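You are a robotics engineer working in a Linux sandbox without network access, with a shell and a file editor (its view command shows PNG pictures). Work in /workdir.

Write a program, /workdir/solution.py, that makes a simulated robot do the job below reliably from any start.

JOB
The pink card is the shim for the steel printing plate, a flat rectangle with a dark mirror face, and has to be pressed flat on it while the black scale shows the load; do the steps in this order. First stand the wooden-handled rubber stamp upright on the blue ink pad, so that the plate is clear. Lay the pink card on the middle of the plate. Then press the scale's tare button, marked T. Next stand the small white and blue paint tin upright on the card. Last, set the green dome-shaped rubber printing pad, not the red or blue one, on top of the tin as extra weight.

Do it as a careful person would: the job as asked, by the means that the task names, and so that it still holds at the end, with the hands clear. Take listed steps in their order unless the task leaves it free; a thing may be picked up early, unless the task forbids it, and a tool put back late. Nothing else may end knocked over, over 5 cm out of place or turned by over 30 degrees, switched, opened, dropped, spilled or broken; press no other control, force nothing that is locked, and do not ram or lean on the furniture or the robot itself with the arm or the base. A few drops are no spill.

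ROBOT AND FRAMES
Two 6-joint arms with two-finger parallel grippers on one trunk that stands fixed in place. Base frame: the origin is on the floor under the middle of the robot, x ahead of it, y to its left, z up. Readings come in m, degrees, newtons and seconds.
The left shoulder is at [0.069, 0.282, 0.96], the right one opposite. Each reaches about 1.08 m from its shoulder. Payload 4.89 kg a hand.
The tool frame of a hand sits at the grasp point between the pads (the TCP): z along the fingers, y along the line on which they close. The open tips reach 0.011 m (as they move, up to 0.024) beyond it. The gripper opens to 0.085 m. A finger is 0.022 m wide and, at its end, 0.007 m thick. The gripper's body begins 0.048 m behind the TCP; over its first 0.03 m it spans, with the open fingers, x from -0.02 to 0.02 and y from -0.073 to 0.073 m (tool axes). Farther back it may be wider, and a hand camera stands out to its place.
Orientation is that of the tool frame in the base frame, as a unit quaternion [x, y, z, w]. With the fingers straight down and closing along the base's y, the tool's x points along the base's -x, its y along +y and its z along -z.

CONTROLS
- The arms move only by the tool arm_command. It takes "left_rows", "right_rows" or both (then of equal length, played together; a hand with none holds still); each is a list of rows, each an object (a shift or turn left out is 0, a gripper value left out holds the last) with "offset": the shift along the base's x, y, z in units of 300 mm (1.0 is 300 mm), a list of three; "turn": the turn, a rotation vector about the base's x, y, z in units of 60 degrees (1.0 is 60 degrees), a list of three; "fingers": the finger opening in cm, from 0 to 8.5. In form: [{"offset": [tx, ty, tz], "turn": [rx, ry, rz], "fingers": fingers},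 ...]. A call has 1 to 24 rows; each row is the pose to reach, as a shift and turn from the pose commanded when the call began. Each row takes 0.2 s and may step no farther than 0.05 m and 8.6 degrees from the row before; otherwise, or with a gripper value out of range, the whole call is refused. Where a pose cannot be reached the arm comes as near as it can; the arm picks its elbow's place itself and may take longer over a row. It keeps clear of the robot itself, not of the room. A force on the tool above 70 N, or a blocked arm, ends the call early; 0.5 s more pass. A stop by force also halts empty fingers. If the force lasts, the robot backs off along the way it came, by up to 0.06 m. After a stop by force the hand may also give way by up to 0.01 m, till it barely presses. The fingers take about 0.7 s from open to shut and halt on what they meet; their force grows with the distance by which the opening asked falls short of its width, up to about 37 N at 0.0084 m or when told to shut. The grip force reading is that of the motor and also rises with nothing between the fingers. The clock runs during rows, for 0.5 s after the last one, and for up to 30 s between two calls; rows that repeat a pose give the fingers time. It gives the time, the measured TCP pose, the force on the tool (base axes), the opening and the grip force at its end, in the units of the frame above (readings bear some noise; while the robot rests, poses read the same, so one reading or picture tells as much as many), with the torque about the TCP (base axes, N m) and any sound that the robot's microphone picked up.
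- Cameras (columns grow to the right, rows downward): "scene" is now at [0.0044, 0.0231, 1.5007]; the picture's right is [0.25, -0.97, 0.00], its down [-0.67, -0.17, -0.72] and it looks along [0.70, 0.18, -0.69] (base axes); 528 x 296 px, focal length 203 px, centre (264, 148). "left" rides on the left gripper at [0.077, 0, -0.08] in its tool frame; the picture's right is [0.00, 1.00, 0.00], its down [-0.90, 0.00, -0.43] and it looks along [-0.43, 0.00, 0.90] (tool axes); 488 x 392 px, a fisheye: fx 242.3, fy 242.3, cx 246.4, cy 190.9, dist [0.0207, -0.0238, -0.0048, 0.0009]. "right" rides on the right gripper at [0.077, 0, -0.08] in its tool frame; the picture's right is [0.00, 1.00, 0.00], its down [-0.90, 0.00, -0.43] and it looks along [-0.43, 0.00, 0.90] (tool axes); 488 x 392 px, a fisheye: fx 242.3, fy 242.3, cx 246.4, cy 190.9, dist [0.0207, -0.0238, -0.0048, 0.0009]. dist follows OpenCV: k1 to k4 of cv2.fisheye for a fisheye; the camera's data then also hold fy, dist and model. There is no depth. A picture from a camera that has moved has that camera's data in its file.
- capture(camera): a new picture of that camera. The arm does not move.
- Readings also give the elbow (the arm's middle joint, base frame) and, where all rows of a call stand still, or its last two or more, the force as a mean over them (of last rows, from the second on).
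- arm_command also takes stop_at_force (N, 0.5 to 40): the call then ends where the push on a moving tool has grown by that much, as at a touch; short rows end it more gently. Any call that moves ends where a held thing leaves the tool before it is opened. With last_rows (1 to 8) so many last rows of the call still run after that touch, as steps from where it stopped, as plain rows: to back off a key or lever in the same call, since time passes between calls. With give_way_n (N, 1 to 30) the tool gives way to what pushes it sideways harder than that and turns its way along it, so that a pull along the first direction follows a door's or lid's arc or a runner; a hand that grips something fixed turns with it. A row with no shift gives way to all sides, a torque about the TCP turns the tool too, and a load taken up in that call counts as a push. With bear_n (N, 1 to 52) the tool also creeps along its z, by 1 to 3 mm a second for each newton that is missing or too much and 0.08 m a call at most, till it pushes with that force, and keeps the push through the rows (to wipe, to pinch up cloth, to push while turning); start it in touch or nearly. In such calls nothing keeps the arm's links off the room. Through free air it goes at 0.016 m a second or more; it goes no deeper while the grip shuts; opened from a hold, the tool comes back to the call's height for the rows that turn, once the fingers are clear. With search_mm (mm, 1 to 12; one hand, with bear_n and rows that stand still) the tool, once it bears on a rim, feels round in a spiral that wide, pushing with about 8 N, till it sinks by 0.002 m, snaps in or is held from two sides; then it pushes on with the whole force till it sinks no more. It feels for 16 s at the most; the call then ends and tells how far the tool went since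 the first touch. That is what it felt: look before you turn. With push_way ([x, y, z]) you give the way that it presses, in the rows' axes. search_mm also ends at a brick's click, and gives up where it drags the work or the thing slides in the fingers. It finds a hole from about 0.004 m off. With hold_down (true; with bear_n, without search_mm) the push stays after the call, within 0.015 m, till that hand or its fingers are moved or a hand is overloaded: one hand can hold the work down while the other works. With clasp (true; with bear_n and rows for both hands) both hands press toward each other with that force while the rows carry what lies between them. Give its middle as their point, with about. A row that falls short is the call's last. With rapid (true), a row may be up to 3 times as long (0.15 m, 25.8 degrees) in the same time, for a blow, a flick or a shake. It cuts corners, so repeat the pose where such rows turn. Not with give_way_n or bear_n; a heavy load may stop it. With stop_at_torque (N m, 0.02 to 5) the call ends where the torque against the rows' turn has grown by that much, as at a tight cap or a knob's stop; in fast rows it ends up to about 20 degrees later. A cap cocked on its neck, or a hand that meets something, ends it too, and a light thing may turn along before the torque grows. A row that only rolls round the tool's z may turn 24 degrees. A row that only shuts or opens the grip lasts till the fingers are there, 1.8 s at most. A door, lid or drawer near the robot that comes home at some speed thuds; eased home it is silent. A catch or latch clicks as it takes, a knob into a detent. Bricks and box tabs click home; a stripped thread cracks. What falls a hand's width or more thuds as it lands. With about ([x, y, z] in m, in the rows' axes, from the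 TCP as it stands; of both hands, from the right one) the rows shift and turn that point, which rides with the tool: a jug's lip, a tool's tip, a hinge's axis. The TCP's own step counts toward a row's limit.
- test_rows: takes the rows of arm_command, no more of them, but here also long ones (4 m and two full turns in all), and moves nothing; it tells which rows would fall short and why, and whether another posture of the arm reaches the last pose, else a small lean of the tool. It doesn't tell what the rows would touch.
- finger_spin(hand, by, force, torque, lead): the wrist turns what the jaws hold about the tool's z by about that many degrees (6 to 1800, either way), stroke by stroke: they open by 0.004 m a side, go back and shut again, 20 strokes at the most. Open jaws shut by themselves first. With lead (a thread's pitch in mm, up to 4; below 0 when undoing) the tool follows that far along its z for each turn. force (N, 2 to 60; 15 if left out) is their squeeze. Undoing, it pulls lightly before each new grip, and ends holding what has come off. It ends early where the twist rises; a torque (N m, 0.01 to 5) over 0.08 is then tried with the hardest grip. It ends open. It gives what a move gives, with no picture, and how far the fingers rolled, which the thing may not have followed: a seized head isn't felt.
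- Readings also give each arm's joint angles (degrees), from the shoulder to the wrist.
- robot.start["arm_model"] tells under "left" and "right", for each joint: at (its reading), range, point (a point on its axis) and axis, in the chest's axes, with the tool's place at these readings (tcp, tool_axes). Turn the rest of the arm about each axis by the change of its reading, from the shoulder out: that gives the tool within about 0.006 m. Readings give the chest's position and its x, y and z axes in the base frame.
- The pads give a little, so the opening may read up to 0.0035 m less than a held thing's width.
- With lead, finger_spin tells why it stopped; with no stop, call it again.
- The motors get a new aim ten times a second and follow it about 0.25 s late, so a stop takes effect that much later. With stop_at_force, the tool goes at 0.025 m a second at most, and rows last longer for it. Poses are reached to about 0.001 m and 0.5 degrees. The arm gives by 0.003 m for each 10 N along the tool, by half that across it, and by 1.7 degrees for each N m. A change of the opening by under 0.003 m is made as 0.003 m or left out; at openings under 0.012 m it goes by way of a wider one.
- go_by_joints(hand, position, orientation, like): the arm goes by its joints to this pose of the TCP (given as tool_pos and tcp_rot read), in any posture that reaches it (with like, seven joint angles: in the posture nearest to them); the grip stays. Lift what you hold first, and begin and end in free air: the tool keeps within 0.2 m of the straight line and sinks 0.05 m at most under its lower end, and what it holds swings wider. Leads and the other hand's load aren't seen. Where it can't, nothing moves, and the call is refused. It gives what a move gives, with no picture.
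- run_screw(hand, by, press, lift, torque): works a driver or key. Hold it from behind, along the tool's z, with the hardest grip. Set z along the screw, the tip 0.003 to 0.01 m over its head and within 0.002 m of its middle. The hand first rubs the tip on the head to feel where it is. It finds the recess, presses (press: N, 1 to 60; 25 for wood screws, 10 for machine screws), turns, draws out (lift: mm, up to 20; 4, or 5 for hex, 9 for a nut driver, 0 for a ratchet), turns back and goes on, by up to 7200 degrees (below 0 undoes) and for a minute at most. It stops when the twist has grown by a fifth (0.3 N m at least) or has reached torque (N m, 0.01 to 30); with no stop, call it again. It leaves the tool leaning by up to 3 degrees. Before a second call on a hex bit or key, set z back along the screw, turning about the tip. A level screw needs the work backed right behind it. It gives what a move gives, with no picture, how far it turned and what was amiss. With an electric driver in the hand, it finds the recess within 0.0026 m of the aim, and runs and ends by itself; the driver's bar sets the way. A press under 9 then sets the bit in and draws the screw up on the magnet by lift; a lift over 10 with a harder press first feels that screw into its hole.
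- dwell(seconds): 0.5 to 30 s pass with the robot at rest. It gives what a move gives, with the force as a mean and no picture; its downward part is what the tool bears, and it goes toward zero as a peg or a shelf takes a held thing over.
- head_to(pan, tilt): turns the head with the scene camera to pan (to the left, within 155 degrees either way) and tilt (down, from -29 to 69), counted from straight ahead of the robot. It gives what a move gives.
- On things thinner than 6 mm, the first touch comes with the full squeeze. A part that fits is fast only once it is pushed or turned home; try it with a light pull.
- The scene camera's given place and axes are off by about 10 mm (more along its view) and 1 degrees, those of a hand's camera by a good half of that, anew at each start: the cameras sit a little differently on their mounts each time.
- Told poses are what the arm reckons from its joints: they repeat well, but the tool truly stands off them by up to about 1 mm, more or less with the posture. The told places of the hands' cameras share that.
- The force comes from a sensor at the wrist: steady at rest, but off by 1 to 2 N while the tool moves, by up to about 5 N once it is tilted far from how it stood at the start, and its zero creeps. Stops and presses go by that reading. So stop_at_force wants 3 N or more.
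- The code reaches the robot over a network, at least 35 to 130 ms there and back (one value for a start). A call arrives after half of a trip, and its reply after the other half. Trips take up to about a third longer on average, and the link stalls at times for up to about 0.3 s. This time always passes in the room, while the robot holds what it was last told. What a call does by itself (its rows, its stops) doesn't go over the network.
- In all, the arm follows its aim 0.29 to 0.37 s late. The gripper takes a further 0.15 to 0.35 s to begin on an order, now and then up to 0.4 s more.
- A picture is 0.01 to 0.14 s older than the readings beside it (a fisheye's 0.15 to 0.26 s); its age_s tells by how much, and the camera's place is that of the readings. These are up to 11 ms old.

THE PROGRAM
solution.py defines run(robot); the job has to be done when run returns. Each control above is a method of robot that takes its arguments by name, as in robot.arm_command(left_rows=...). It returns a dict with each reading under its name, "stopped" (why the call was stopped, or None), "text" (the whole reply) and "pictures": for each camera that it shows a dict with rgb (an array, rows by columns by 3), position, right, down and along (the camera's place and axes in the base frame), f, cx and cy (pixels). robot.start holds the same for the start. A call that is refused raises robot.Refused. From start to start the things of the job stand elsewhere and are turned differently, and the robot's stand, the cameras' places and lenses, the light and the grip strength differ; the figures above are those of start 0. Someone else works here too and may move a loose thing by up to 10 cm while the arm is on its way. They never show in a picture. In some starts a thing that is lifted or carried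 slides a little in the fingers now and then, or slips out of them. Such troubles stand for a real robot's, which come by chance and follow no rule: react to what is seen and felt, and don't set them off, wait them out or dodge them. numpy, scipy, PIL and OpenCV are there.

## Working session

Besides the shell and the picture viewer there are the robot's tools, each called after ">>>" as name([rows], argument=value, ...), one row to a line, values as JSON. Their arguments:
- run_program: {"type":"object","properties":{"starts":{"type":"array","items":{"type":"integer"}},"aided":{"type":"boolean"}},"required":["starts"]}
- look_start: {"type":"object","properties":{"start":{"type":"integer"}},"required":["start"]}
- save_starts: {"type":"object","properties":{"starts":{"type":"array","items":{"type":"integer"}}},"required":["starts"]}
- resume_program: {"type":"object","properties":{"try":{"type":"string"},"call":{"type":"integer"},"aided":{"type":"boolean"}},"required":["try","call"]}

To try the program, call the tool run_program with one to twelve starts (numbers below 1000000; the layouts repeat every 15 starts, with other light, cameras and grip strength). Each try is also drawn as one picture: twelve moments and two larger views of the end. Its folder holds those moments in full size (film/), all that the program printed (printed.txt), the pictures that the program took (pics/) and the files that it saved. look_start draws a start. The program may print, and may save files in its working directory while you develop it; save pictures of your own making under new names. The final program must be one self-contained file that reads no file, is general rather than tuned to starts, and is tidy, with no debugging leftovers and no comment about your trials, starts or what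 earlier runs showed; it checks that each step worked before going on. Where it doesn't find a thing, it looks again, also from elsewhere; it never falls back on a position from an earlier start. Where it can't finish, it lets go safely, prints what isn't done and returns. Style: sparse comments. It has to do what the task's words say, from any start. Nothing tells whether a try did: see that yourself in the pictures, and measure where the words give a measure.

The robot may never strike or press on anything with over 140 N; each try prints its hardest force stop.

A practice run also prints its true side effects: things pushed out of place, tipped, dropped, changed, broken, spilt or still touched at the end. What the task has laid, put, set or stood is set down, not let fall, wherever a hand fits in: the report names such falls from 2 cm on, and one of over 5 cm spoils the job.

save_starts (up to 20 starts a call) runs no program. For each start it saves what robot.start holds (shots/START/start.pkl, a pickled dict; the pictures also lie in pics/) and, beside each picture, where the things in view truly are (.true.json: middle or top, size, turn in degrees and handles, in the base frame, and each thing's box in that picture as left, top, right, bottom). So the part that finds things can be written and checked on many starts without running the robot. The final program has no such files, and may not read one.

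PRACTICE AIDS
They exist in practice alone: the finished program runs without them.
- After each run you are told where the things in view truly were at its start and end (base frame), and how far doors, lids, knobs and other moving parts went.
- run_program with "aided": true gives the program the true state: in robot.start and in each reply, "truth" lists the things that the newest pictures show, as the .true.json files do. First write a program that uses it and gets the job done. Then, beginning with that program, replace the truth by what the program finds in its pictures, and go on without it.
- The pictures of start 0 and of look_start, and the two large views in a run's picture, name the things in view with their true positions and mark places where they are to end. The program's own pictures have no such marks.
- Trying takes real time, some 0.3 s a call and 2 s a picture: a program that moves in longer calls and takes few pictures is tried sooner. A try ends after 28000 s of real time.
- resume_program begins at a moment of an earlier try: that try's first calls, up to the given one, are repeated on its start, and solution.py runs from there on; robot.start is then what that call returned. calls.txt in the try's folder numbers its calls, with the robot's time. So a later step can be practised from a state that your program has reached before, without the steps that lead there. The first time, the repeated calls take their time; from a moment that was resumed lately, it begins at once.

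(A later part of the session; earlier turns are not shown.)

View /workdir/v/a.png

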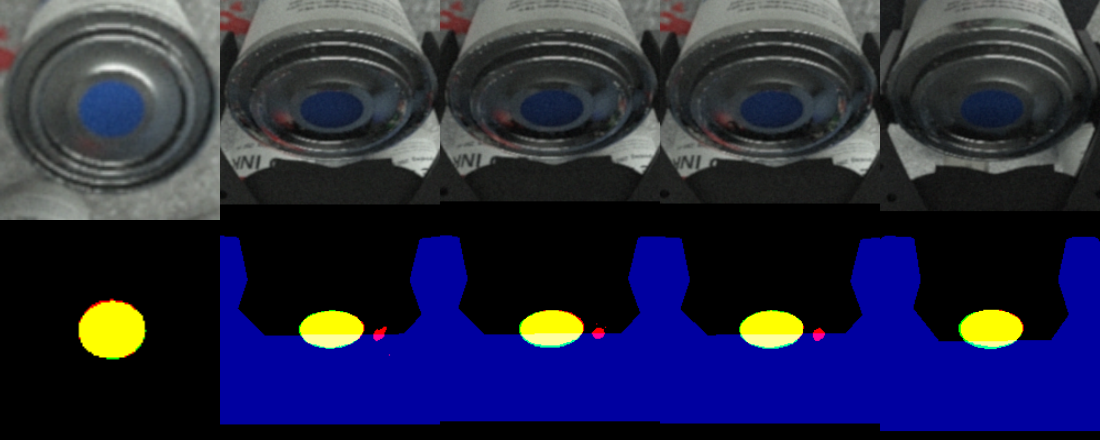

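```bash
cd /workdir && ls && wc -l dev/*.py && cat build.sh show.sh && cat dev/core.py dev/view.py dev/survey.py
```

```text
build.sh
dev
mont.py
pics
runs
shots
show.sh
solution.py
start0
summ.py
v
  117 dev/arm.py
   68 dev/core.py
   71 dev/debug.py
   20 dev/e1.py
   23 dev/e2.py
   21 dev/e3.py
   14 dev/e4.py
  161 dev/find.py
  393 dev/job.py
   31 dev/kin.py
   61 dev/lib0.py
   32 dev/load.py
   11 dev/m.py
  122 dev/room.py
   77 dev/scale.py
   99 dev/survey.py
    7 dev/t1.py
    9 dev/t2.py
   44 dev/t_cal.py
   19 dev/t_col.py
   14 dev/t_crop.py
    7 dev/t_edge.py
   11 dev/t_find.py
   20 dev/t_map.py
   24 dev/t_room.py
    9 dev/t_sc.py
    7 dev/t_scale.py
   22 dev/t_shape.py
  102 dev/view.py
   12 dev/vis.py
 1628 total
#!/bin/sh
# build.sh [dev]
cd /workdir/dev && cat core.py view.py survey.py find.py scale.py arm.py room.py job.py > ../solution.py
[ "$1" = dev ] && cat debug.py >> ../solution.py
cd .. && python3 -c "import solution"
#!/bin/sh
# show.sh START [from] [to] : compact log of the latest run of that start
d=$(ls -d /workdir/runs/*_start$1 | tail -1)
awk -v a=${2:-0} -v b=${3:-9999} '$1>=a && $1<=b' $d/log.txt | grep -v '  look ' | sed 's/stop_at_force/saf/; s/ T \[[^]]*\]//; s/, /,/g; s/  */ /g' | cut -c1-${W:-170}
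from functools import cached_property
from itertools import product

import cv2
import numpy as np
from scipy import ndimage
from scipy.optimize import least_squares, minimize
from scipy.spatial import cKDTree
from scipy.spatial.transform import Rotation as Rot

UP = np.array([0.0, 0.0, 1.0])
BENCH = 0.91
PLATE_TOP = BENCH + 0.028


class Unfinished(Exception):
    """A step cannot be completed."""


class Setback(Exception):
    """A move did not go as meant; the step can be tried anew."""


def unit(v):
    return v / np.linalg.norm(v, axis=-1, keepdims=True)


def heading(deg):
    return np.array([np.cos(np.radians(deg)), np.sin(np.radians(deg)), 0.0])


def bearing(v):
    return np.degrees(np.arctan2(v[1], v[0]))


def wrap(deg, period=360.0):
    return (deg + period / 2) % period - period / 2


def spin(deg):
    return Rot.from_euler("z", deg, degrees=True)


def at_height(p, z):
    return np.array([p[0], p[1], z])


def pointing_down(yaw=0.0, lean=0.0):
    """Fingers down, closing across the heading `yaw` and leaning towards it."""
    yaw, lean = np.broadcast_arrays(yaw, lean)
    return Rot.from_euler("ZY", np.c_[yaw.ravel(), 180.0 - lean.ravel()].squeeze(), degrees=True)


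def pointing_ahead(yaw, dip, sign):
    """Fingers one above the other, along the heading `yaw` and dipping below it; camera on the right for sign 1."""
    return pointing_down(yaw, 90.0 - dip) * spin(-90.0 * sign)


def between(start, end, step=0.04, turn=8.0):
    """Evenly spaced poses after `start`, up to and including `end`."""
    shift, twist = end[0] - start[0], (end[1] * start[1].inv()).as_rotvec()
    n = int(np.ceil(max(1e-6, np.linalg.norm(shift) / step, np.degrees(np.linalg.norm(twist)) / turn)))
    return [(start[0] + shift * i / n, Rot.from_rotvec(twist * i / n) * start[1]) for i in range(1, n + 1)]


def tip_reach(opening):
    """How far the fingertips lie beyond the TCP."""
    return float(np.interp(opening, [0.02, 0.04, 0.06, 0.074, 0.085], [0.0242, 0.0226, 0.019, 0.015, 0.011]))


def ring(radius, z, n=24):
    a = np.arange(n) * 2 * np.pi / n
    return np.c_[radius * np.cos(a), radius * np.sin(a), np.full(n, z)]


def lathe(*profile):
    """Convex body of revolution from (radius, height) pairs."""
    return np.vstack([ring(r, z) for r, z in profile])


def box(xs, ys, zs, n=3):
    return np.stack(np.meshgrid(np.linspace(*xs, n), np.linspace(*ys, n), zs), -1).reshape(-1, 3)


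def disc(radius):
    return cv2.getStructuringElement(cv2.MORPH_ELLIPSE, (2 * radius + 1, 2 * radius + 1))


def gripper_parts(opening):
    """Convex parts that cover the gripper as its camera sees it, in the tool frame."""
    half, tip = opening / 2, tip_reach(opening)
    pad = box((-0.012, 0.012), (half - 0.001, half + 0.012), (tip - 0.042, tip - 0.02, tip + 0.001))
    links = np.vstack([box((-0.021, 0.021), (half - 0.004, half + 0.033), (tip - 0.038,)),
                       box((-0.021, 0.021), (0.003, 0.078), (-0.06, -0.085))])
    palm = box((-0.02, 0.04), (-0.04, 0.04), (-0.065, -0.09))
    return [pad, links, pad * [1, -1, 1], links * [1, -1, 1], palm]


# hue, its tolerance, least saturation and least chroma; the bench is grey and has brightness 1
COLOURS = {"pink": (332, 22, 0.09, 0.13), "blue": (221, 14, 0.15, 0.16), "green": (92, 16, 0.22, 0.1),
           "wood": (32, 12, 0.08, 0.09)}


class View:
    """One picture, with its camera's pose corrected by the mount error (shift, turn)."""

    def __init__(self, picture, mount, gripper=()):
        self.picture, self.mount, self.gripper = picture, mount, gripper
        self.rgb, self.masks = picture["rgb"], {}
        self.size = np.array(self.rgb.shape[1::-1])
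        self.centre = np.array([picture["cx"], picture["cy"]])
        self.angles = np.linspace(0.0, 1.4, 400)
        self.radii = picture["f"] * self.angles * np.polyval([*picture["dist"][::-1], 1.0], self.angles ** 2)
        self.told_axes = np.array([picture[k] for k in ("right", "down", "along")]).T
        smooth = cv2.GaussianBlur(self.rgb.astype(np.float32), (0, 0), 0.8)
        grey = smooth.mean(2)
        self.lit = cv2.erode(ndimage.binary_fill_holes(np.pad(smooth.max(2) > 14, ((1, 1), (0, 0)),
                             constant_values=True))[1:-1].astype(np.uint8), disc(3)) > 0
        bench = (grey > 0.55 * np.percentile(grey, 92)) & (np.ptp(smooth, axis=2) < 0.18 * grey)
        self.balanced = smooth / (np.median(smooth[bench], 0) if bench.any() else np.float32(160))
        self.hsv = cv2.cvtColor(self.balanced, cv2.COLOR_RGB2HSV)
        self.shade = np.log(self.balanced.mean(2) + 0.1)

    def pose(self):
        turn = cv2.Rodrigues(self.mount[3:])[0]
        return self.picture["position"] + self.told_axes @ self.mount[:3], self.told_axes @ turn

    def project(self, points):
        origin, axes = self.pose()
        local = (np.asarray(points) - origin) @ axes
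        side = np.hypot(local[..., 0], local[..., 1]) + 1e-12
        radius = np.interp(np.arctan2(side, local[..., 2]), self.angles, self.radii, right=1e3)
        return self.centre + local[..., :2] * (radius / side)[..., None]

    def rays(self, pixels):
        offset = np.asarray(pixels, float) - self.centre
        radius = np.linalg.norm(offset, axis=-1, keepdims=True) + 1e-9
        angle = np.interp(radius, self.radii, self.angles)
        return np.concatenate([offset / radius * np.sin(angle), np.cos(angle)], -1) @ self.pose()[1].T

    def on_plane(self, pixels, z):
        origin, rays = self.pose()[0], self.rays(pixels)
        return origin + rays * ((z - origin[2]) / np.minimum(rays[..., 2:], -0.05))

    def sample(self, image, points):
        uv = self.project(points).astype(np.float32)
        return cv2.remap(image, uv[..., 0], uv[..., 1], cv2.INTER_LINEAR)

    def draw(self, parts, corner=(0, 0), size=None, zoom=1):
        """Silhouette of convex parts in a window of the picture."""
        width, height = map(int, self.size if size is None else size)
        canvas = np.zeros((height * zoom, width * zoom), np.uint8)
        for part in parts:
            outline = ((self.project(part) - corner + 0.5) * zoom - 0.5) * 16
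            cv2.fillConvexPoly(canvas, cv2.convexHull(outline.round().astype(np.int32)), 255, cv2.LINE_8, 4)
        return cv2.resize(canvas, (width, height), interpolation=cv2.INTER_AREA).astype(np.float32) / 255

    @cached_property
    def open_sight(self):
        """1 where the picture shows the room, 0 on the gripper and outside the lens's circle."""
        return (self.lit & (cv2.dilate(self.draw(self.gripper), disc(2)) == 0)).astype(np.float32)

    def coloured(self, name):
        if name not in self.masks:
            hue, spread, saturation, chroma = COLOURS[name]
            h, s, v = cv2.split(self.hsv)
            tint = s * v * (np.abs(wrap(h - hue)) < spread) * (s > saturation)
            strong = tint > np.maximum(chroma, 0.45 * cv2.dilate(tint, disc(2)))
            self.masks[name] = cv2.morphologyEx(np.uint8(strong), cv2.MORPH_CLOSE, disc(1))
        return self.masks[name]


def grid(low, high, z, cell):
    x, y = np.meshgrid(np.arange(low[0], high[0], cell), np.arange(low[1], high[1], cell), indexing="ij")
    return np.dstack([x, y, np.full_like(x, z)])


def mosaic(views, points, share):
    """Brightness at `points`: the value that this share of the views that see them fall below."""
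    layers = []
    for view in views:
        clear, bright = cv2.split(view.sample(np.dstack([view.open_sight, view.hsv[..., 2]]), points))
        steep = unit(view.pose()[0] - points)[..., 2] > 0.45
        layers.append(np.where(steep & (clear > 0.99), bright, np.inf))
    layers = np.sort(layers, 0)
    count = np.isfinite(layers).sum(0)
    return np.where(count > 0, np.take_along_axis(layers, (count * share).astype(int)[None], 0)[0], 1.0)


def grain(view, points):
    """The fine texture seen at `points`, and where it is bright enough to be the bench top."""
    grey = view.rgb.astype(np.float32).mean(2)
    seen = view.sample(np.log(grey + 8), points)
    bright = cv2.erode((seen > np.log(0.3 * np.percentile(grey, 75) + 8)).astype(np.uint8), disc(1))
    fine = cv2.GaussianBlur(seen, (0, 0), 0.8) - cv2.GaussianBlur(seen, (0, 0), 3.0)
    return np.clip(fine, -0.05, 0.05), bright


def peak_offset(before, top, after):
    return (after - before) / (2 * (2 * top - after - before) + 1e-9)


def texture_matches(views, z, search, cell=0.0015, half=16):
    """Pixels that show the same spot of the bench, for each pair of views."""
    middle = np.mean([v.pose()[0] for v in views], 0)
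    points = grid(middle - 0.4, middle + 0.45, z, cell)
    grains, span, found = [grain(v, points) for v in views], half + search, []
    for i, j in zip(*np.triu_indices(len(views), 1)):
        usable = cv2.erode(grains[i][1] & grains[j][1], np.ones((2 * half + 1,) * 2))
        pairs = []
        for r in range(span, points.shape[0] - span, 24):
            for c in range(span, points.shape[1] - span, 24):
                if not usable[r, c]:
                    continue
                score = cv2.matchTemplate(grains[j][0][r - span:r + span + 1, c - span:c + span + 1],
                                          grains[i][0][r - half:r + half + 1, c - half:c + half + 1],
                                          cv2.TM_CCOEFF_NORMED)
                _, best, _, (v, u) = cv2.minMaxLoc(score)
                if best > 0.45 and 0 < min(u, v) and max(u, v) < 2 * search:
                    shift = [u + peak_offset(*score[u - 1:u + 2, v]) - search,
                             v + peak_offset(*score[u, v - 1:v + 2]) - search, 0]
                    pairs.append((points[r, c], points[r, c] + np.multiply(shift, cell)))
        if pairs:
            pairs = np.array(pairs)
            found.append((views[i], views[j], views[i].project(pairs[:, 0]), views[j].project(pairs[:, 1])))
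    return found


def calibrate(views, z):
    """Solves the views' shared mount error, in place; tells whether the views now agree."""
    mount = views[0].mount
    for search in (14, 4):
        matches = texture_matches(views, z, search)
        if sum(len(m[2]) for m in matches) < 60:
            return False

        def misfit(x):
            mount[:] = x
            gaps = [(a.on_plane(p, z) - b.on_plane(q, z))[:, :2].ravel() for a, b, p, q in matches]
            return np.concatenate([*gaps, 0.05 * x]) / 0.0005

        left = misfit(least_squares(misfit, mount.copy(), loss="cauchy", x_scale=0.001).x)
    return np.median(np.abs(left)) < 2.0


def stereo(first, second, step=0.004):
    """Points seen in two views taken a short way apart."""
    if (second.pose()[0] - first.pose()[0]) @ first.told_axes[:, 0] < 0:
        first, second = second, first
    eye, base = first.pose()[0], second.pose()[0] - first.pose()[0]
    across = unit(base)
    ahead = unit(first.told_axes[:, 2] - across * (first.told_axes[:, 2] @ across))
    roll, swing = np.meshgrid(np.arange(-0.8, 0.8, step), np.arange(-1.45, 1.0, step), indexing="ij")
    outward = np.cos(roll)[..., None] * ahead + np.sin(roll)[..., None] * np.cross(ahead, across)
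    rays = np.cos(swing)[..., None] * outward + np.sin(swing)[..., None] * across
    pair = [v.sample(cv2.GaussianBlur(v.rgb, (0, 0), 0.7), v.pose()[0] + rays) for v in (first, second)]
    matcher = cv2.StereoSGBM_create(0, 96, 5, P1=400, P2=2400, disp12MaxDiff=1, preFilterCap=31,
                                    uniquenessRatio=15, speckleWindowSize=150, speckleRange=1,
                                    mode=cv2.STEREO_SGBM_MODE_HH)
    shift = matcher.compute(*pair).astype(np.float32) / 16
    columns, rows = np.meshgrid(*[np.arange(n, dtype=np.float32) for n in shift.shape[::-1]])
    a = pair[0].astype(np.float32).mean(2)
    b = cv2.remap(pair[1], columns - shift, rows, cv2.INTER_LINEAR).astype(np.float32).mean(2)
    a_rise, b_rise = (cv2.Sobel(g, -1, 1, 0) / 8 for g in (a, b))
    both, a_power, b_power = (cv2.blur(g, (7, 7)) for g in (a_rise * b_rise, a_rise ** 2, b_rise ** 2))
    sure = (shift > 8) & (both > 0.42 * (a_power + b_power)) & (a_power > 1.0)
    sure &= cv2.erode(np.minimum(a, b), disc(2)) > 0.25 * np.percentile(a, 80)
    parallax = shift[sure] * step
    return eye + rays[sure] * (np.linalg.norm(base) * np.cos(swing[sure] - parallax) / np.sin(parallax))[:, None]
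```

```bash
cd /workdir && cat dev/find.py dev/scale.py
```

```text
class Thing:
    """Convex parts about the middle of a thing's foot: its whole `body` and the `marks` of its colour."""

    def __init__(self, name, body, colour=None, marks=None, period=None, cue=None):
        self.name, self.body, self.colour, self.marks = name, body, colour, marks or body
        self.period, self.cue = period, cue
        self.position, self.yaw = None, 0.0

    def placed(self, parts, pose=None):
        *position, yaw = (*self.position, self.yaw) if pose is None else pose
        c, s = np.cos(np.radians(yaw)), np.sin(np.radians(yaw))
        return [part @ np.array([[c, s, 0], [-s, c, 0], [0, 0, 1]]) + position for part in parts]

    @property
    def top(self):
        return self.position + UP * max(part[:, 2].max() for part in self.body)


def dark_rim(view, thing, pose):
    """How much of a line round the felt shows the dark case."""
    a = np.radians(np.arange(0, 360, 9))
    reach = 1 / np.maximum(np.abs(np.cos(a)) / 0.0525, np.abs(np.sin(a)) / 0.0335)
    rim = thing.placed([np.c_[reach * np.cos(a), reach * np.sin(a), np.full(len(a), 0.015)]], pose)
    return np.mean(view.sample(view.hsv[..., 2], np.array(rim)) < 0.75)


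def lid_rings(view, thing, pose):
    """How clearly the lid's rings circle the blue dot."""
    circles = np.array(thing.placed([ring(r, 0.0715, 48) for r in np.arange(0.016, 0.037, 0.001)], pose))
    rise = np.diff(view.sample(view.hsv[..., 2], circles), axis=0)
    return min(1.0, 4 * np.mean(rise.mean(1) ** 2) / (np.mean(rise ** 2) + 1e-4))


def make_stamp():
    knob = [(0.0163 * np.cos(a), 0.0627 + 0.0153 * np.sin(a)) for a in np.radians([-20, 0, 25, 50, 75])]
    handle = [lathe((0.0068, 0.017), (0.0068, 0.032)), lathe((0.0068, 0.032), *knob)]
    block = [box((-0.031, 0.031), (-0.016, 0.016), (foot, 0.017)) for foot in (0.0, 0.0056)]
    return Thing("stamp", [block[0], *handle], "wood", [block[1], *handle], period=180)


def make_felt():
    return Thing("ink pad", [box((-0.055, 0.055), (-0.037, 0.037), (0.0, 0.014))], "blue",
                 [box((-0.048, 0.048), (-0.029, 0.029), (0.014,))], period=180, cue=dark_rim)


def make_card():
    return Thing("card", [box((-0.0635, 0.0635), (-0.038, 0.038), (0.0, 0.0015), 5)], "pink", period=180)


def make_tin():
    return Thing("tin", [lathe((0.037, 0.0), (0.037, 0.072))], "blue", [ring(0.011, 0.0715)], cue=lid_rings)


def make_dome():
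    dome = lathe((0.0275, 0.01), (0.026, 0.031), (0.016, 0.051), (0.003, 0.056))
    return Thing("green pad", [lathe((0.041, 0.0), (0.041, 0.008)), dome], "green", [dome])


class Window:
    """The part of a view around a thing's supposed place, for comparing outlines."""

    def __init__(self, view, thing, pose, covers):
        self.view, self.thing = view, thing
        outline = view.project(np.vstack(thing.placed(thing.marks, pose)))
        border = 5 + 0.15 * np.ptp(outline, axis=0).max()
        self.corner = np.clip(outline.min(0) - border, 0, view.size - 2).astype(int)
        self.size = np.clip(outline.max(0) + border, self.corner + 2, view.size).astype(int) - self.corner
        area = np.s_[self.corner[1]:self.corner[1] + self.size[1], self.corner[0]:self.corner[0] + self.size[0]]
        self.seen = view.coloured(thing.colour)[area].astype(np.float32)
        covered = cv2.dilate(view.draw(covers, self.corner, self.size), disc(2)) > 0
        self.weight = np.maximum(view.open_sight[area] * ~covered, self.seen)
        whole = cv2.contourArea(cv2.convexHull(outline.astype(np.float32)))
        drawn = self.drawn(pose)
        within = cv2.contourArea(cv2.convexHull(np.clip(outline, 0, view.size).astype(np.float32)))
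        self.visible = (drawn * self.weight).sum() / (drawn.sum() + 1) * within / (whole + 1)
        if pose[2] > BENCH + 0.025:
            mirrored = [part * [1, 1, -1] for part in thing.body]
            mirror = view.draw(thing.placed(mirrored, pose), self.corner, self.size)
            self.weight *= (cv2.dilate(mirror, disc(1)) == 0) | (drawn > 0) | (thing.colour == "pink")

    def drawn(self, pose):
        return self.view.draw(self.thing.placed(self.thing.marks, pose), self.corner, self.size, 3)

    def misfit(self, pose):
        return cv2.GaussianBlur((self.drawn(pose) - self.seen) * self.weight, (0, 0), 1.5).ravel()

    def overlap(self, pose):
        drawn = self.drawn(pose)
        return (np.minimum(drawn, self.seen) * self.weight).sum() / (
            (np.maximum(drawn, self.seen) * self.weight).sum() + 1)


def fit_outline(thing, views, pose, covers=(), least_visible=0.6, lift=False):
    """Moves `pose` (x, y, z, yaw) till the thing's outline matches the views; gives it with the match."""
    pose = np.array(pose, float)
    steps = np.diag([0.001, 0.001, 0.001, 1.5])[[True, True, lift, bool(thing.period)]]
    for stage in range(3):
        windows = [w for w in (Window(v, thing, pose, covers) for v in views) if w.visible > 0.3]
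        windows = sorted(windows, key=lambda w: -w.visible * w.size.prod() ** 0.25)[:5]
        if not windows:
            return pose, 0.0
        if stage == 0 and thing.period:
            turned = [pose + [0, 0, 0, a] for a in range(0, thing.period, 20)]
            pose = max(turned, key=lambda p: sum(w.overlap(p) for w in windows))
        matches = np.array([w.overlap(pose) for w in windows])
        if matches.max() < (0.25, 0.5, 0.6)[stage]:
            return pose, 0.0
        best = [w for w, m in zip(windows, matches) if m >= 0.8 * np.median(matches)]

        def misfit(p):
            return np.concatenate([w.misfit(p) for w in best])

        for _ in range(6):
            slope = np.array([misfit(pose + d) - misfit(pose - d) for d in steps]) / 2
            move = np.linalg.solve(slope @ slope.T + 0.05 * np.eye(len(steps)), -slope @ misfit(pose))
            pose = pose + np.clip(move, -5, 5) @ steps
            if np.abs(move).max() < 0.1:
                break
    if max(w.visible for w in windows) < least_visible:
        return pose, 0.0
    matches = np.sort([w.overlap(pose) for w in windows])
    cue = max(thing.cue(w.view, thing, pose) for w in best) if thing.cue else 1.0
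    return pose, matches[len(matches) // 3:].mean() * cue


def guesses(thing, views, z, allowed):
    """Places at height `z` where a patch of the thing's colour has about its size."""
    middle, found = np.vstack(thing.marks)[:, 2].mean(), []
    for view in views:
        _, _, stats, centres = cv2.connectedComponentsWithStats(view.coloured(thing.colour))
        large = np.flatnonzero(stats[1:, cv2.CC_STAT_AREA] > 25) + 1
        for (_, _, width, height, area), centre in zip(stats[large], centres[large]):
            pose = np.r_[view.on_plane(centre, z + middle)[:2], z, thing.yaw]
            if not allowed(pose) or np.linalg.norm(pose[:2] - view.pose()[0][:2]) > 0.55:
                continue
            drawn = view.draw(thing.placed(thing.marks, pose))
            if 0.3 * drawn.sum() < area < 2.0 * drawn.sum() and max(width, height) < 2.6 * np.sqrt(drawn.sum()):
                pose[:2] += pose[:2] - view.on_plane(ndimage.center_of_mass(drawn)[::-1], z + middle)[:2]
                found.append((abs(np.log(area / drawn.sum())), pose))
    kept = []
    for _, pose in sorted(found, key=lambda item: item[0]):
        if all(np.linalg.norm(pose[:2] - other[:2]) > 0.015 for other in kept):
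            kept.append(pose)
    return kept[:8]


def spot(thing, views, z, allowed, covers=()):
    """Updates the thing's place from the views; tells whether they show it with its foot at `z`."""
    known = [] if thing.position is None else [np.r_[thing.position[:2], z, thing.yaw]]
    best, best_match = None, 0.66
    for guess in known + guesses(thing, views, z, allowed):
        pose, match = fit_outline(thing, views, guess, covers, 0.3 if known and guess is known[0] else 0.6)
        if match > best_match and allowed(pose):
            best, best_match = pose, match
        if best_match > 0.8:
            break
    if best is not None:
        thing.position, thing.yaw = best[:3], best[3]
    return best is not None


# in the plate's frame: middle along x, half length, half width, foot and top
PLATE = (0.0, 0.075, 0.05, -0.01, 0.0)
CASE = (-0.022, 0.11, 0.085, -0.028, -0.01)
DISPLAY = (-0.108, 0.012, 0.03, -0.0095, -0.0095)
TARE = np.array([-0.108, -0.055, -0.008])


def make_scale():
    """The scale with the plate on it, about the middle of the plate's face."""
    return Thing("scale", [box((x - a, x + a), (-b, b), (low, high)) for x, a, b, low, high in (PLATE, CASE)])


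def edge_steps(view, pose, shape, gap):
    """Rise in brightness out across the edges of a box, at its top and at its foot, and which sides face the view."""
    x, a, b, low, high = shape
    t = np.linspace(-0.8, 0.8, 16)[:, None]
    normals = np.repeat([[1, 0, 0], [-1, 0, 0], [0, 1, 0], [0, -1, 0]], len(t), 0)
    rim = (normals + np.tile(t, (4, 1)) * normals[:, [1, 0, 2]]) * [a, b, 0] + [x, 0, 0]
    turn = spin(pose[2]).as_matrix().T
    rim, normals = rim @ turn + at_height(pose, PLATE_TOP), normals @ turn
    probes = np.array([rim + z * UP + side * gap * normals for z in (high, low) for side in (-1, 1)])
    shade, clear = view.sample(view.shade, probes), view.sample(view.open_sight, probes).min(0)
    return (shade[1] - shade[0]) * clear, (shade[3] - shade[2]) * clear, np.sum((view.pose()[0] - rim) * normals, 1) > 0


def scale_match(views, pose, gap):
    total = 0.0
    for view in views:
        top, foot, facing = edge_steps(view, pose, CASE, gap)
        total += np.tanh(np.maximum(np.where(facing, foot, top), 0) / 0.8).mean()
        top, foot, facing = edge_steps(view, pose, PLATE, gap)
        total += (np.tanh(np.abs(top) / 0.4) + 0.5 * facing * np.tanh(np.abs(foot) / 0.4)).mean()
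        total += 0.5 * np.tanh(np.maximum(-edge_steps(view, pose, DISPLAY, gap)[0], 0) / 0.8).mean()
    return total / len(views)


def scale_guesses(views, near):
    """The two ways in which the scale may stand on the darkest patch of its size near a place."""
    points = grid(near[:2] - 0.28, near[:2] + 0.28, BENCH + 0.015, 0.004)
    bright = np.float32(np.clip(mosaic(views, points, 0.25), 0.3, 0.8))
    around, found = grid((-0.16, -0.16), (0.161, 0.161), 0, 0.004), []
    for yaw in range(-90, 90, 6):
        beyond = np.maximum(np.abs(around @ heading(yaw)) - CASE[1], np.abs(around @ heading(yaw + 90)) - CASE[2])
        band = np.abs(beyond) < 0.02
        pattern = np.float32(band * (np.sign(beyond) - np.sign(beyond[band]).mean()))
        _, best, _, (j, i) = cv2.minMaxLoc(cv2.matchTemplate(bright, pattern, cv2.TM_CCORR))
        found.append((best, yaw, points[i + 40, j + 40]))
    _, yaw, middle = max(found, key=lambda item: item[0])
    return [np.r_[(middle - CASE[0] * heading(turn))[:2], turn] for turn in (yaw, yaw + 180)]


def fit_scale(views, pose):
    """Moves the plate's `pose` (x, y, yaw) till the scale's edges match the views; gives it with the match."""
    face = grid(pose[:2] - 0.1, pose[:2] + 0.1, PLATE_TOP, 0.02)
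    views = sorted(views, key=lambda v: -v.sample(v.open_sight, face).mean())[:4]
    for gap in (0.005, 0.0025, 0.0012):
        simplex = pose + np.vstack([np.zeros(3), np.diag([gap, gap, 500 * gap])])
        fit = minimize(lambda p: -scale_match(views, p, gap), pose, method="Nelder-Mead",
                       options={"initial_simplex": simplex, "maxfev": 60})
        pose = fit.x
    return pose, -fit.fun


def spot_scale(scale, views, near):
    """Updates the scale's place from the views; tells whether they show it."""
    if scale.position is not None:
        known = np.r_[scale.position[:2], scale.yaw]
        pose, match = fit_scale(views, known)
        if match > 0.4 and np.all(np.abs(pose - known) < [0.005, 0.005, 3]):
            scale.position, scale.yaw = at_height((pose + known) / 2, PLATE_TOP), (pose[2] + known[2]) / 2
            return True
    pose, match = max((fit_scale(views, guess) for guess in scale_guesses(views, near)), key=lambda fit: fit[1])
    if match > 0.4:
        scale.position, scale.yaw = at_height(pose, PLATE_TOP), wrap(pose[2])
    return match > 0.4
```

```bash
cd /workdir && cat dev/arm.py dev/room.py
```

```text
SIDES = {"left": 1, "right": -1}


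def posture(side, positions, axes):
    """For TCP poses: whether the arm reaches them, its stretch, its last joint's angle and points along its links."""
    s = SIDES[side]
    base = np.array([0.06, 0.42 * s, 0.96])
    x, y, z = np.moveaxis(axes, -1, 0)
    wrist = positions - 0.242 * z - base
    pan = np.arctan2(wrist[:, 1], wrist[:, 0]) + s * np.arcsin(np.minimum(0.134 / np.hypot(*wrist[:, :2].T), 1))
    ahead = np.c_[np.cos(pan), np.sin(pan), 0 * pan]
    aside = np.cross(UP, ahead)
    link = unit(np.cross(z, aside))
    knuckle = wrist - 0.1 * link
    forearm = knuckle + 0.134 * s * aside
    out, up = np.sum(forearm * ahead, 1), forearm[:, 2]
    stretch = np.hypot(out, up)
    bend = np.arccos(np.clip((stretch ** 2 - 0.425 ** 2 - 0.392 ** 2) / (2 * 0.425 * 0.392), -1, 1))
    tilt = np.arctan2(out, up) - np.arctan2(0.392 * np.sin(bend), 0.425 + 0.392 * np.cos(bend))
    elbow = 0.425 * (np.sin(tilt)[:, None] * ahead + np.cos(tilt)[:, None] * UP)
    roll = -s * np.degrees(np.arctan2(np.sum(y * link, 1), -np.sum(x * link, 1)))
    reached = (0.25 < stretch) & (stretch < 0.803) & (np.abs(roll) < 168) & (np.abs(np.sum(z * aside, 1)) < 0.93)
    links = [a + (b - a) * t for a, b in ((elbow, forearm), (forearm, knuckle), (knuckle, wrist))
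             for t in (0.25, 0.5, 0.75, 1.0)]
    return reached, stretch, roll, base + np.stack(links, 1)


def shell(xs, ys, zs):
    """Points on the faces of a box."""
    axes = [np.linspace(a, b, int(np.ceil((b - a) / 0.012)) + 1) for a, b in (xs, ys, zs)]
    points = np.stack(np.meshgrid(*axes, indexing="ij"), -1)
    outer = np.ones(points.shape[:3], bool)
    outer[1:-1, 1:-1, 1:-1] = False
    return points[outer]


def hand_points(opening):
    """Points on the gripper, its camera and the wrist, in the tool frame."""
    half, tip = opening / 2, tip_reach(opening)
    finger = np.vstack([shell((-0.011, 0.011), (half, half + 0.008), (tip - 0.038, tip)),
                        shell((-0.019, 0.019), (half - 0.002, half + 0.026), (tip - 0.056, tip - 0.04)),
                        shell((-0.02, 0.02), (0.025, 0.062 + 0.13 * opening), (-0.105, tip - 0.06))])
    return np.vstack([finger, finger * [1, -1, 1], shell((-0.03, 0.03), (-0.025, 0.025), (-0.07, -0.07)),
                      shell((-0.056, 0.062), (-0.018, 0.018), (-0.14, -0.095)),
                      shell((0.062, 0.102), (-0.018, 0.018), (-0.115, -0.072)),
                      *[ring(0.044, z, 20) for z in np.arange(-0.08, -0.24, -0.025)]])


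class Hand:
    def __init__(self, robot, side):
        self.robot, self.side = robot, side
        self.mount = np.zeros(6)
        self.thing, self.load, self.foot, self.front = None, [], None, None
        self.read(robot.start)

    def read(self, reply):
        self.position = np.array(reply[self.side + "_tool_pos"])
        self.rotation = Rot.from_quat(reply[self.side + "_tcp_rot"])
        self.force = np.array(reply[self.side + "_ft_force"])
        self.opening = reply[self.side + "_opening"]
        return reply["stopped"]

    def in_room(self, parts):
        return [self.rotation.apply(part) + self.position for part in parts]

    def take(self, thing):
        back = self.rotation.inv()
        self.thing, self.load = thing, [back.apply(part - self.position) for part in thing.placed(thing.body)]
        self.foot, self.front = back.apply(thing.position - self.position), back.apply(heading(thing.yaw))

    def carry_along(self):
        if self.thing:
            self.thing.position = self.position + self.rotation.apply(self.foot)
            self.thing.yaw = bearing(self.rotation.apply(self.front))

    def command(self, poses, opening=None, **options):
        """One call through the poses; gives why it stopped, if it did."""
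        openings = [None] * len(poses) if opening is None else np.broadcast_to(opening, len(poses))
        rows = [{"offset": ((position - self.position) / 0.3).tolist(),
                 "turn": ((rotation * self.rotation.inv()).as_rotvec(degrees=True) / 60).tolist(),
                 **({} if width is None else {"fingers": float(np.clip(100 * width, 0, 8.5))})}
                for (position, rotation), width in zip(poses, openings)]
        return self.read(self.robot.arm_command(**{self.side + "_rows": rows}, **options))

    def follow(self, path, step=0.04, turn=8.0, **options):
        """Moves through the path's poses; gives why it stopped early, if it did."""
        path = list(path)
        while path:
            poses = [(self.position, self.rotation)]
            while path and len(poses) <= 24:
                leg, space = between(poses[-1], path[0], step, turn), 25 - len(poses)
                poses += leg[:space]
                if len(leg) <= space:
                    path.pop(0)
            stopped = self.command(poses[1:], **options)
            if stopped or np.linalg.norm(self.position - poses[-1][0]) > 0.015:
                return stopped or "fell short"
        return None

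    def move(self, position, rotation=None, **options):
        return self.follow([(position, self.rotation if rotation is None else rotation)], **options)

    def grip(self, opening):
        self.command([(self.position, self.rotation)] * 3, opening)

    def touch_down(self, position, force, beyond=0.012):
        """Comes down on `position`, slowly at the last; tells whether something stopped it."""
        if self.position[2] > position[2] + 0.009:
            if self.move(position + 0.006 * UP, step=0.005, stop_at_force=force):
                return True
        return bool(self.move(position - beyond * UP, step=0.0015, stop_at_force=force))

    def look(self):
        picture = self.robot.capture(camera=self.side)["pictures"][self.side]
        return View(picture, self.mount, self.in_room(gripper_parts(self.opening)))


def front_edge(views):
    """Slope and offset of the bench's front edge, x = slope * y + offset."""
    xs, ys = np.arange(0.2, 0.6, 0.002), np.arange(-0.45, 0.6, 0.01)
    bright = np.clip(mosaic(views, np.dstack(np.broadcast_arrays(xs[:, None], ys, BENCH)), 0.5), 0.3, 0.8)
    rise = ndimage.gaussian_filter1d(bright, 1.5, axis=0, order=1) * (np.roll(bright, 5, 0) < 0.6)
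    slopes = np.arange(-0.3, 0.3, 0.004)
    rows = (xs[:, None] + slopes[:, None, None] * ys - xs[0]) / 0.002
    score = ndimage.map_coordinates(rise, [rows, np.broadcast_to(np.arange(len(ys)), rows.shape)], order=1).sum(2)
    i, j = np.unravel_index(score.argmax(), score.shape)
    return slopes[i], xs[j]


class Room:
    """Height map of the bench: what stands there for good, and the things of the job where last seen."""

    LOW, HIGH, CELL, DEPTH = np.array([0.0, -1.0]), np.array([1.3, 1.0]), 0.004, 0.635

    def __init__(self, views, things):
        self.things = things
        self.slope, self.offset = front_edge(views)
        self.cells = grid(self.LOW, self.HIGH, BENCH, self.CELL)
        inward = self.inward(self.cells)
        self.bare = np.float32(np.select([inward < -0.004, inward > self.DEPTH], [0.7, 2.0], BENCH))
        self.tall, self.low = np.zeros_like(self.bare), np.zeros_like(self.bare)

    def inward(self, points):
        """How far behind the front edge."""
        return (points[..., 0] - self.slope * points[..., 1] - self.offset) / np.hypot(1, self.slope)

    def on_bench(self, point):
        return 0.0 < self.inward(point) < self.DEPTH - 0.02 and abs(point[1]) < 0.85

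    def index(self, points):
        cell = np.rint((points[..., :2] - self.LOW) / self.CELL).astype(int)
        return tuple(np.moveaxis(np.clip(cell, 0, np.array(self.bare.shape) - 1), -1, 0))

    def heights(self, things):
        heights = np.zeros_like(self.bare)
        for thing in things:
            for part in thing.placed(thing.body) if thing.position is not None else ():
                layer = np.zeros_like(heights)
                cv2.fillConvexPoly(layer, cv2.convexHull(np.int32(self.index(part)[::-1]).T.copy()), part[:, 2].max())
                heights = np.maximum(heights, layer)
        return heights

    def furnish(self, views, cloud):
        """Enters what is not part of the job: tall things from stereo points, low ones by their darkness."""
        known = cv2.dilate(self.heights(self.things), disc(3))
        cloud = cloud[cloud[:, 2] > np.maximum(known[self.index(cloud)] + 0.03, BENCH + 0.02)]
        cloud = cloud[cKDTree(cloud).query_ball_point(cloud, 0.008, return_length=True) > 12]
        self.tall[:] = 0
        np.maximum.at(self.tall, self.index(cloud), cloud[:, 2] + 0.006)
        groups, _ = ndimage.label(cv2.dilate(self.tall, disc(2)))
        self.tall[np.bincount(groups.ravel(), self.tall.ravel() > 0)[groups] < 16] = 0
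        self.tall = cv2.morphologyEx(self.tall, cv2.MORPH_CLOSE, disc(4))
        bright = np.uint8(np.clip(100 * mosaic(views, self.cells, 0.6), 0, 255))
        dark = (bright < 0.7 * cv2.medianBlur(bright, 61)) & (self.inward(self.cells) > 0.012) & (known == 0)
        dark = cv2.morphologyEx(cv2.morphologyEx(np.uint8(dark), cv2.MORPH_CLOSE, disc(6)), cv2.MORPH_OPEN, disc(2))
        self.low = np.float32(dark * (BENCH + 0.018))

    def relief(self, margin, without=(), low=True):
        layers = [self.bare, self.tall, self.low * low, self.heights([t for t in self.things if t not in without])]
        return cv2.dilate(np.maximum.reduce(layers), disc(round(margin / self.CELL)))

    def sunk(self, relief, points):
        """How deep the deepest of each set of points lies in the relief."""
        return (relief[self.index(points)] - points[..., 2]).max(-1)

    def ease(self, hand, positions, rotations, opening, without=(), rise=0.07, slack=-0.003):
        """Cost of poses: low where there is room and the arm is at ease, infinite where it cannot go."""
        axes = rotations.as_matrix()
        positions = np.broadcast_to(positions, (len(axes), 3))
        reached, stretch, roll, links = posture(hand.side, positions, axes)
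        reached &= posture(hand.side, positions + rise * UP, axes)[0]
        reached &= self.sunk(self.relief(0.065), links) < -0.06
        points = positions[:, None] + hand_points(opening) @ axes.swapaxes(1, 2)
        cost = np.where(reached, 30 * np.maximum(stretch - 0.75, 0) + (roll / 170) ** 2, np.inf)
        for margin, price in ((0.004, np.inf), (0.008, 6.0), (0.016, 3.0), (0.024, 1.5), (0.036, 0.5)):
            cost[self.sunk(self.relief(margin, without, margin > 0.004), points) > slack] += price
        return cost

    def route(self, hand, position, rotation):
        """Poses that take the hand and its load clear of everything to above `position`, or None."""
        start, body = hand.position, np.vstack([hand_points(hand.opening), *hand.load])
        swing = (rotation * hand.rotation.inv()).as_quat()
        twist = wrap(2 * np.degrees(np.arctan2(swing[2], swing[3])))
        swing = (spin(-twist) * rotation * hand.rotation.inv()).as_rotvec()
        shift = (position - start) * [1, 1, 0]
        across = heading(bearing(shift) + 90)
        detours = [(0.5, 0.0)] + [(t, d) for t in (0.0, 0.5, 1.0) for d in (-0.24, -0.16, -0.08, 0.08, 0.16, 0.24)]
        wide, best, least = self.relief(0.075, [hand.thing]), None, np.inf
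        for margin, gap in ((0.024, 0.014), (0.012, 0.008)) if hand.load else ((0.032, 0.04), (0.012, 0.01)):
            relief = self.relief(margin, [hand.thing])
            for turn, (along, aside) in product((twist, twist - np.copysign(360, twist)), detours):
                corners = np.array([start, start + along * shift + aside * across, start + shift])
                run = np.r_[0, np.cumsum(np.linalg.norm(np.diff(corners, axis=0), axis=1) + 1e-6)]
                effort = run[-1] + 0.001 * abs(turn)
                if effort > least or (aside and self.inward(corners[1]) < 0.06):
                    continue
                t = np.linspace(0, 1, 2 + int(max(run[-1] / 0.02, (abs(turn) + 60 * np.linalg.norm(swing)) / 6)))
                path = np.c_[np.interp(t * run[-1], run, corners[:, 0]), np.interp(t * run[-1], run, corners[:, 1]),
                             start[2] + t * (position[2] - start[2])]
                turns = Rot.from_rotvec(np.outer(t * turn, UP), degrees=True) * Rot.from_rotvec(np.outer(t, swing))
                turns = turns * hand.rotation
                axes = turns.as_matrix()
                if hand.load:
                    path[:, 2] = min(start[2], position[2]) - 0.1
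                depth = self.sunk(relief, path[:, None] + body @ axes.swapaxes(1, 2)) + gap
                path[:, 2] += np.maximum(depth, 0)
                path[:, 2] += np.maximum(self.sunk(wide, posture(hand.side, path, axes)[3]) + 0.065, 0)
                path[[0, -1], 2] = np.maximum(path[[0, -1], 2], [start[2], position[2]])
                peaks = ndimage.maximum_filter1d(path[:, 2], 3)
                path[:, 2] = (peaks - 0.02 * len(t) * np.abs(t - t[:, None])).max(1)
                reached, _, roll, _ = posture(hand.side, path, axes)
                cost = effort + (25 * run[-1] if hand.load else 2) * np.mean(path[:, 2] - min(start[2], position[2]))
                if reached[1:].all() and np.abs(np.diff(roll)).max() < 60 and path[:, 2].max() < 1.26 and cost < least:
                    best, least = list(zip(path, turns)), cost
            if best:
                break
        return best
```

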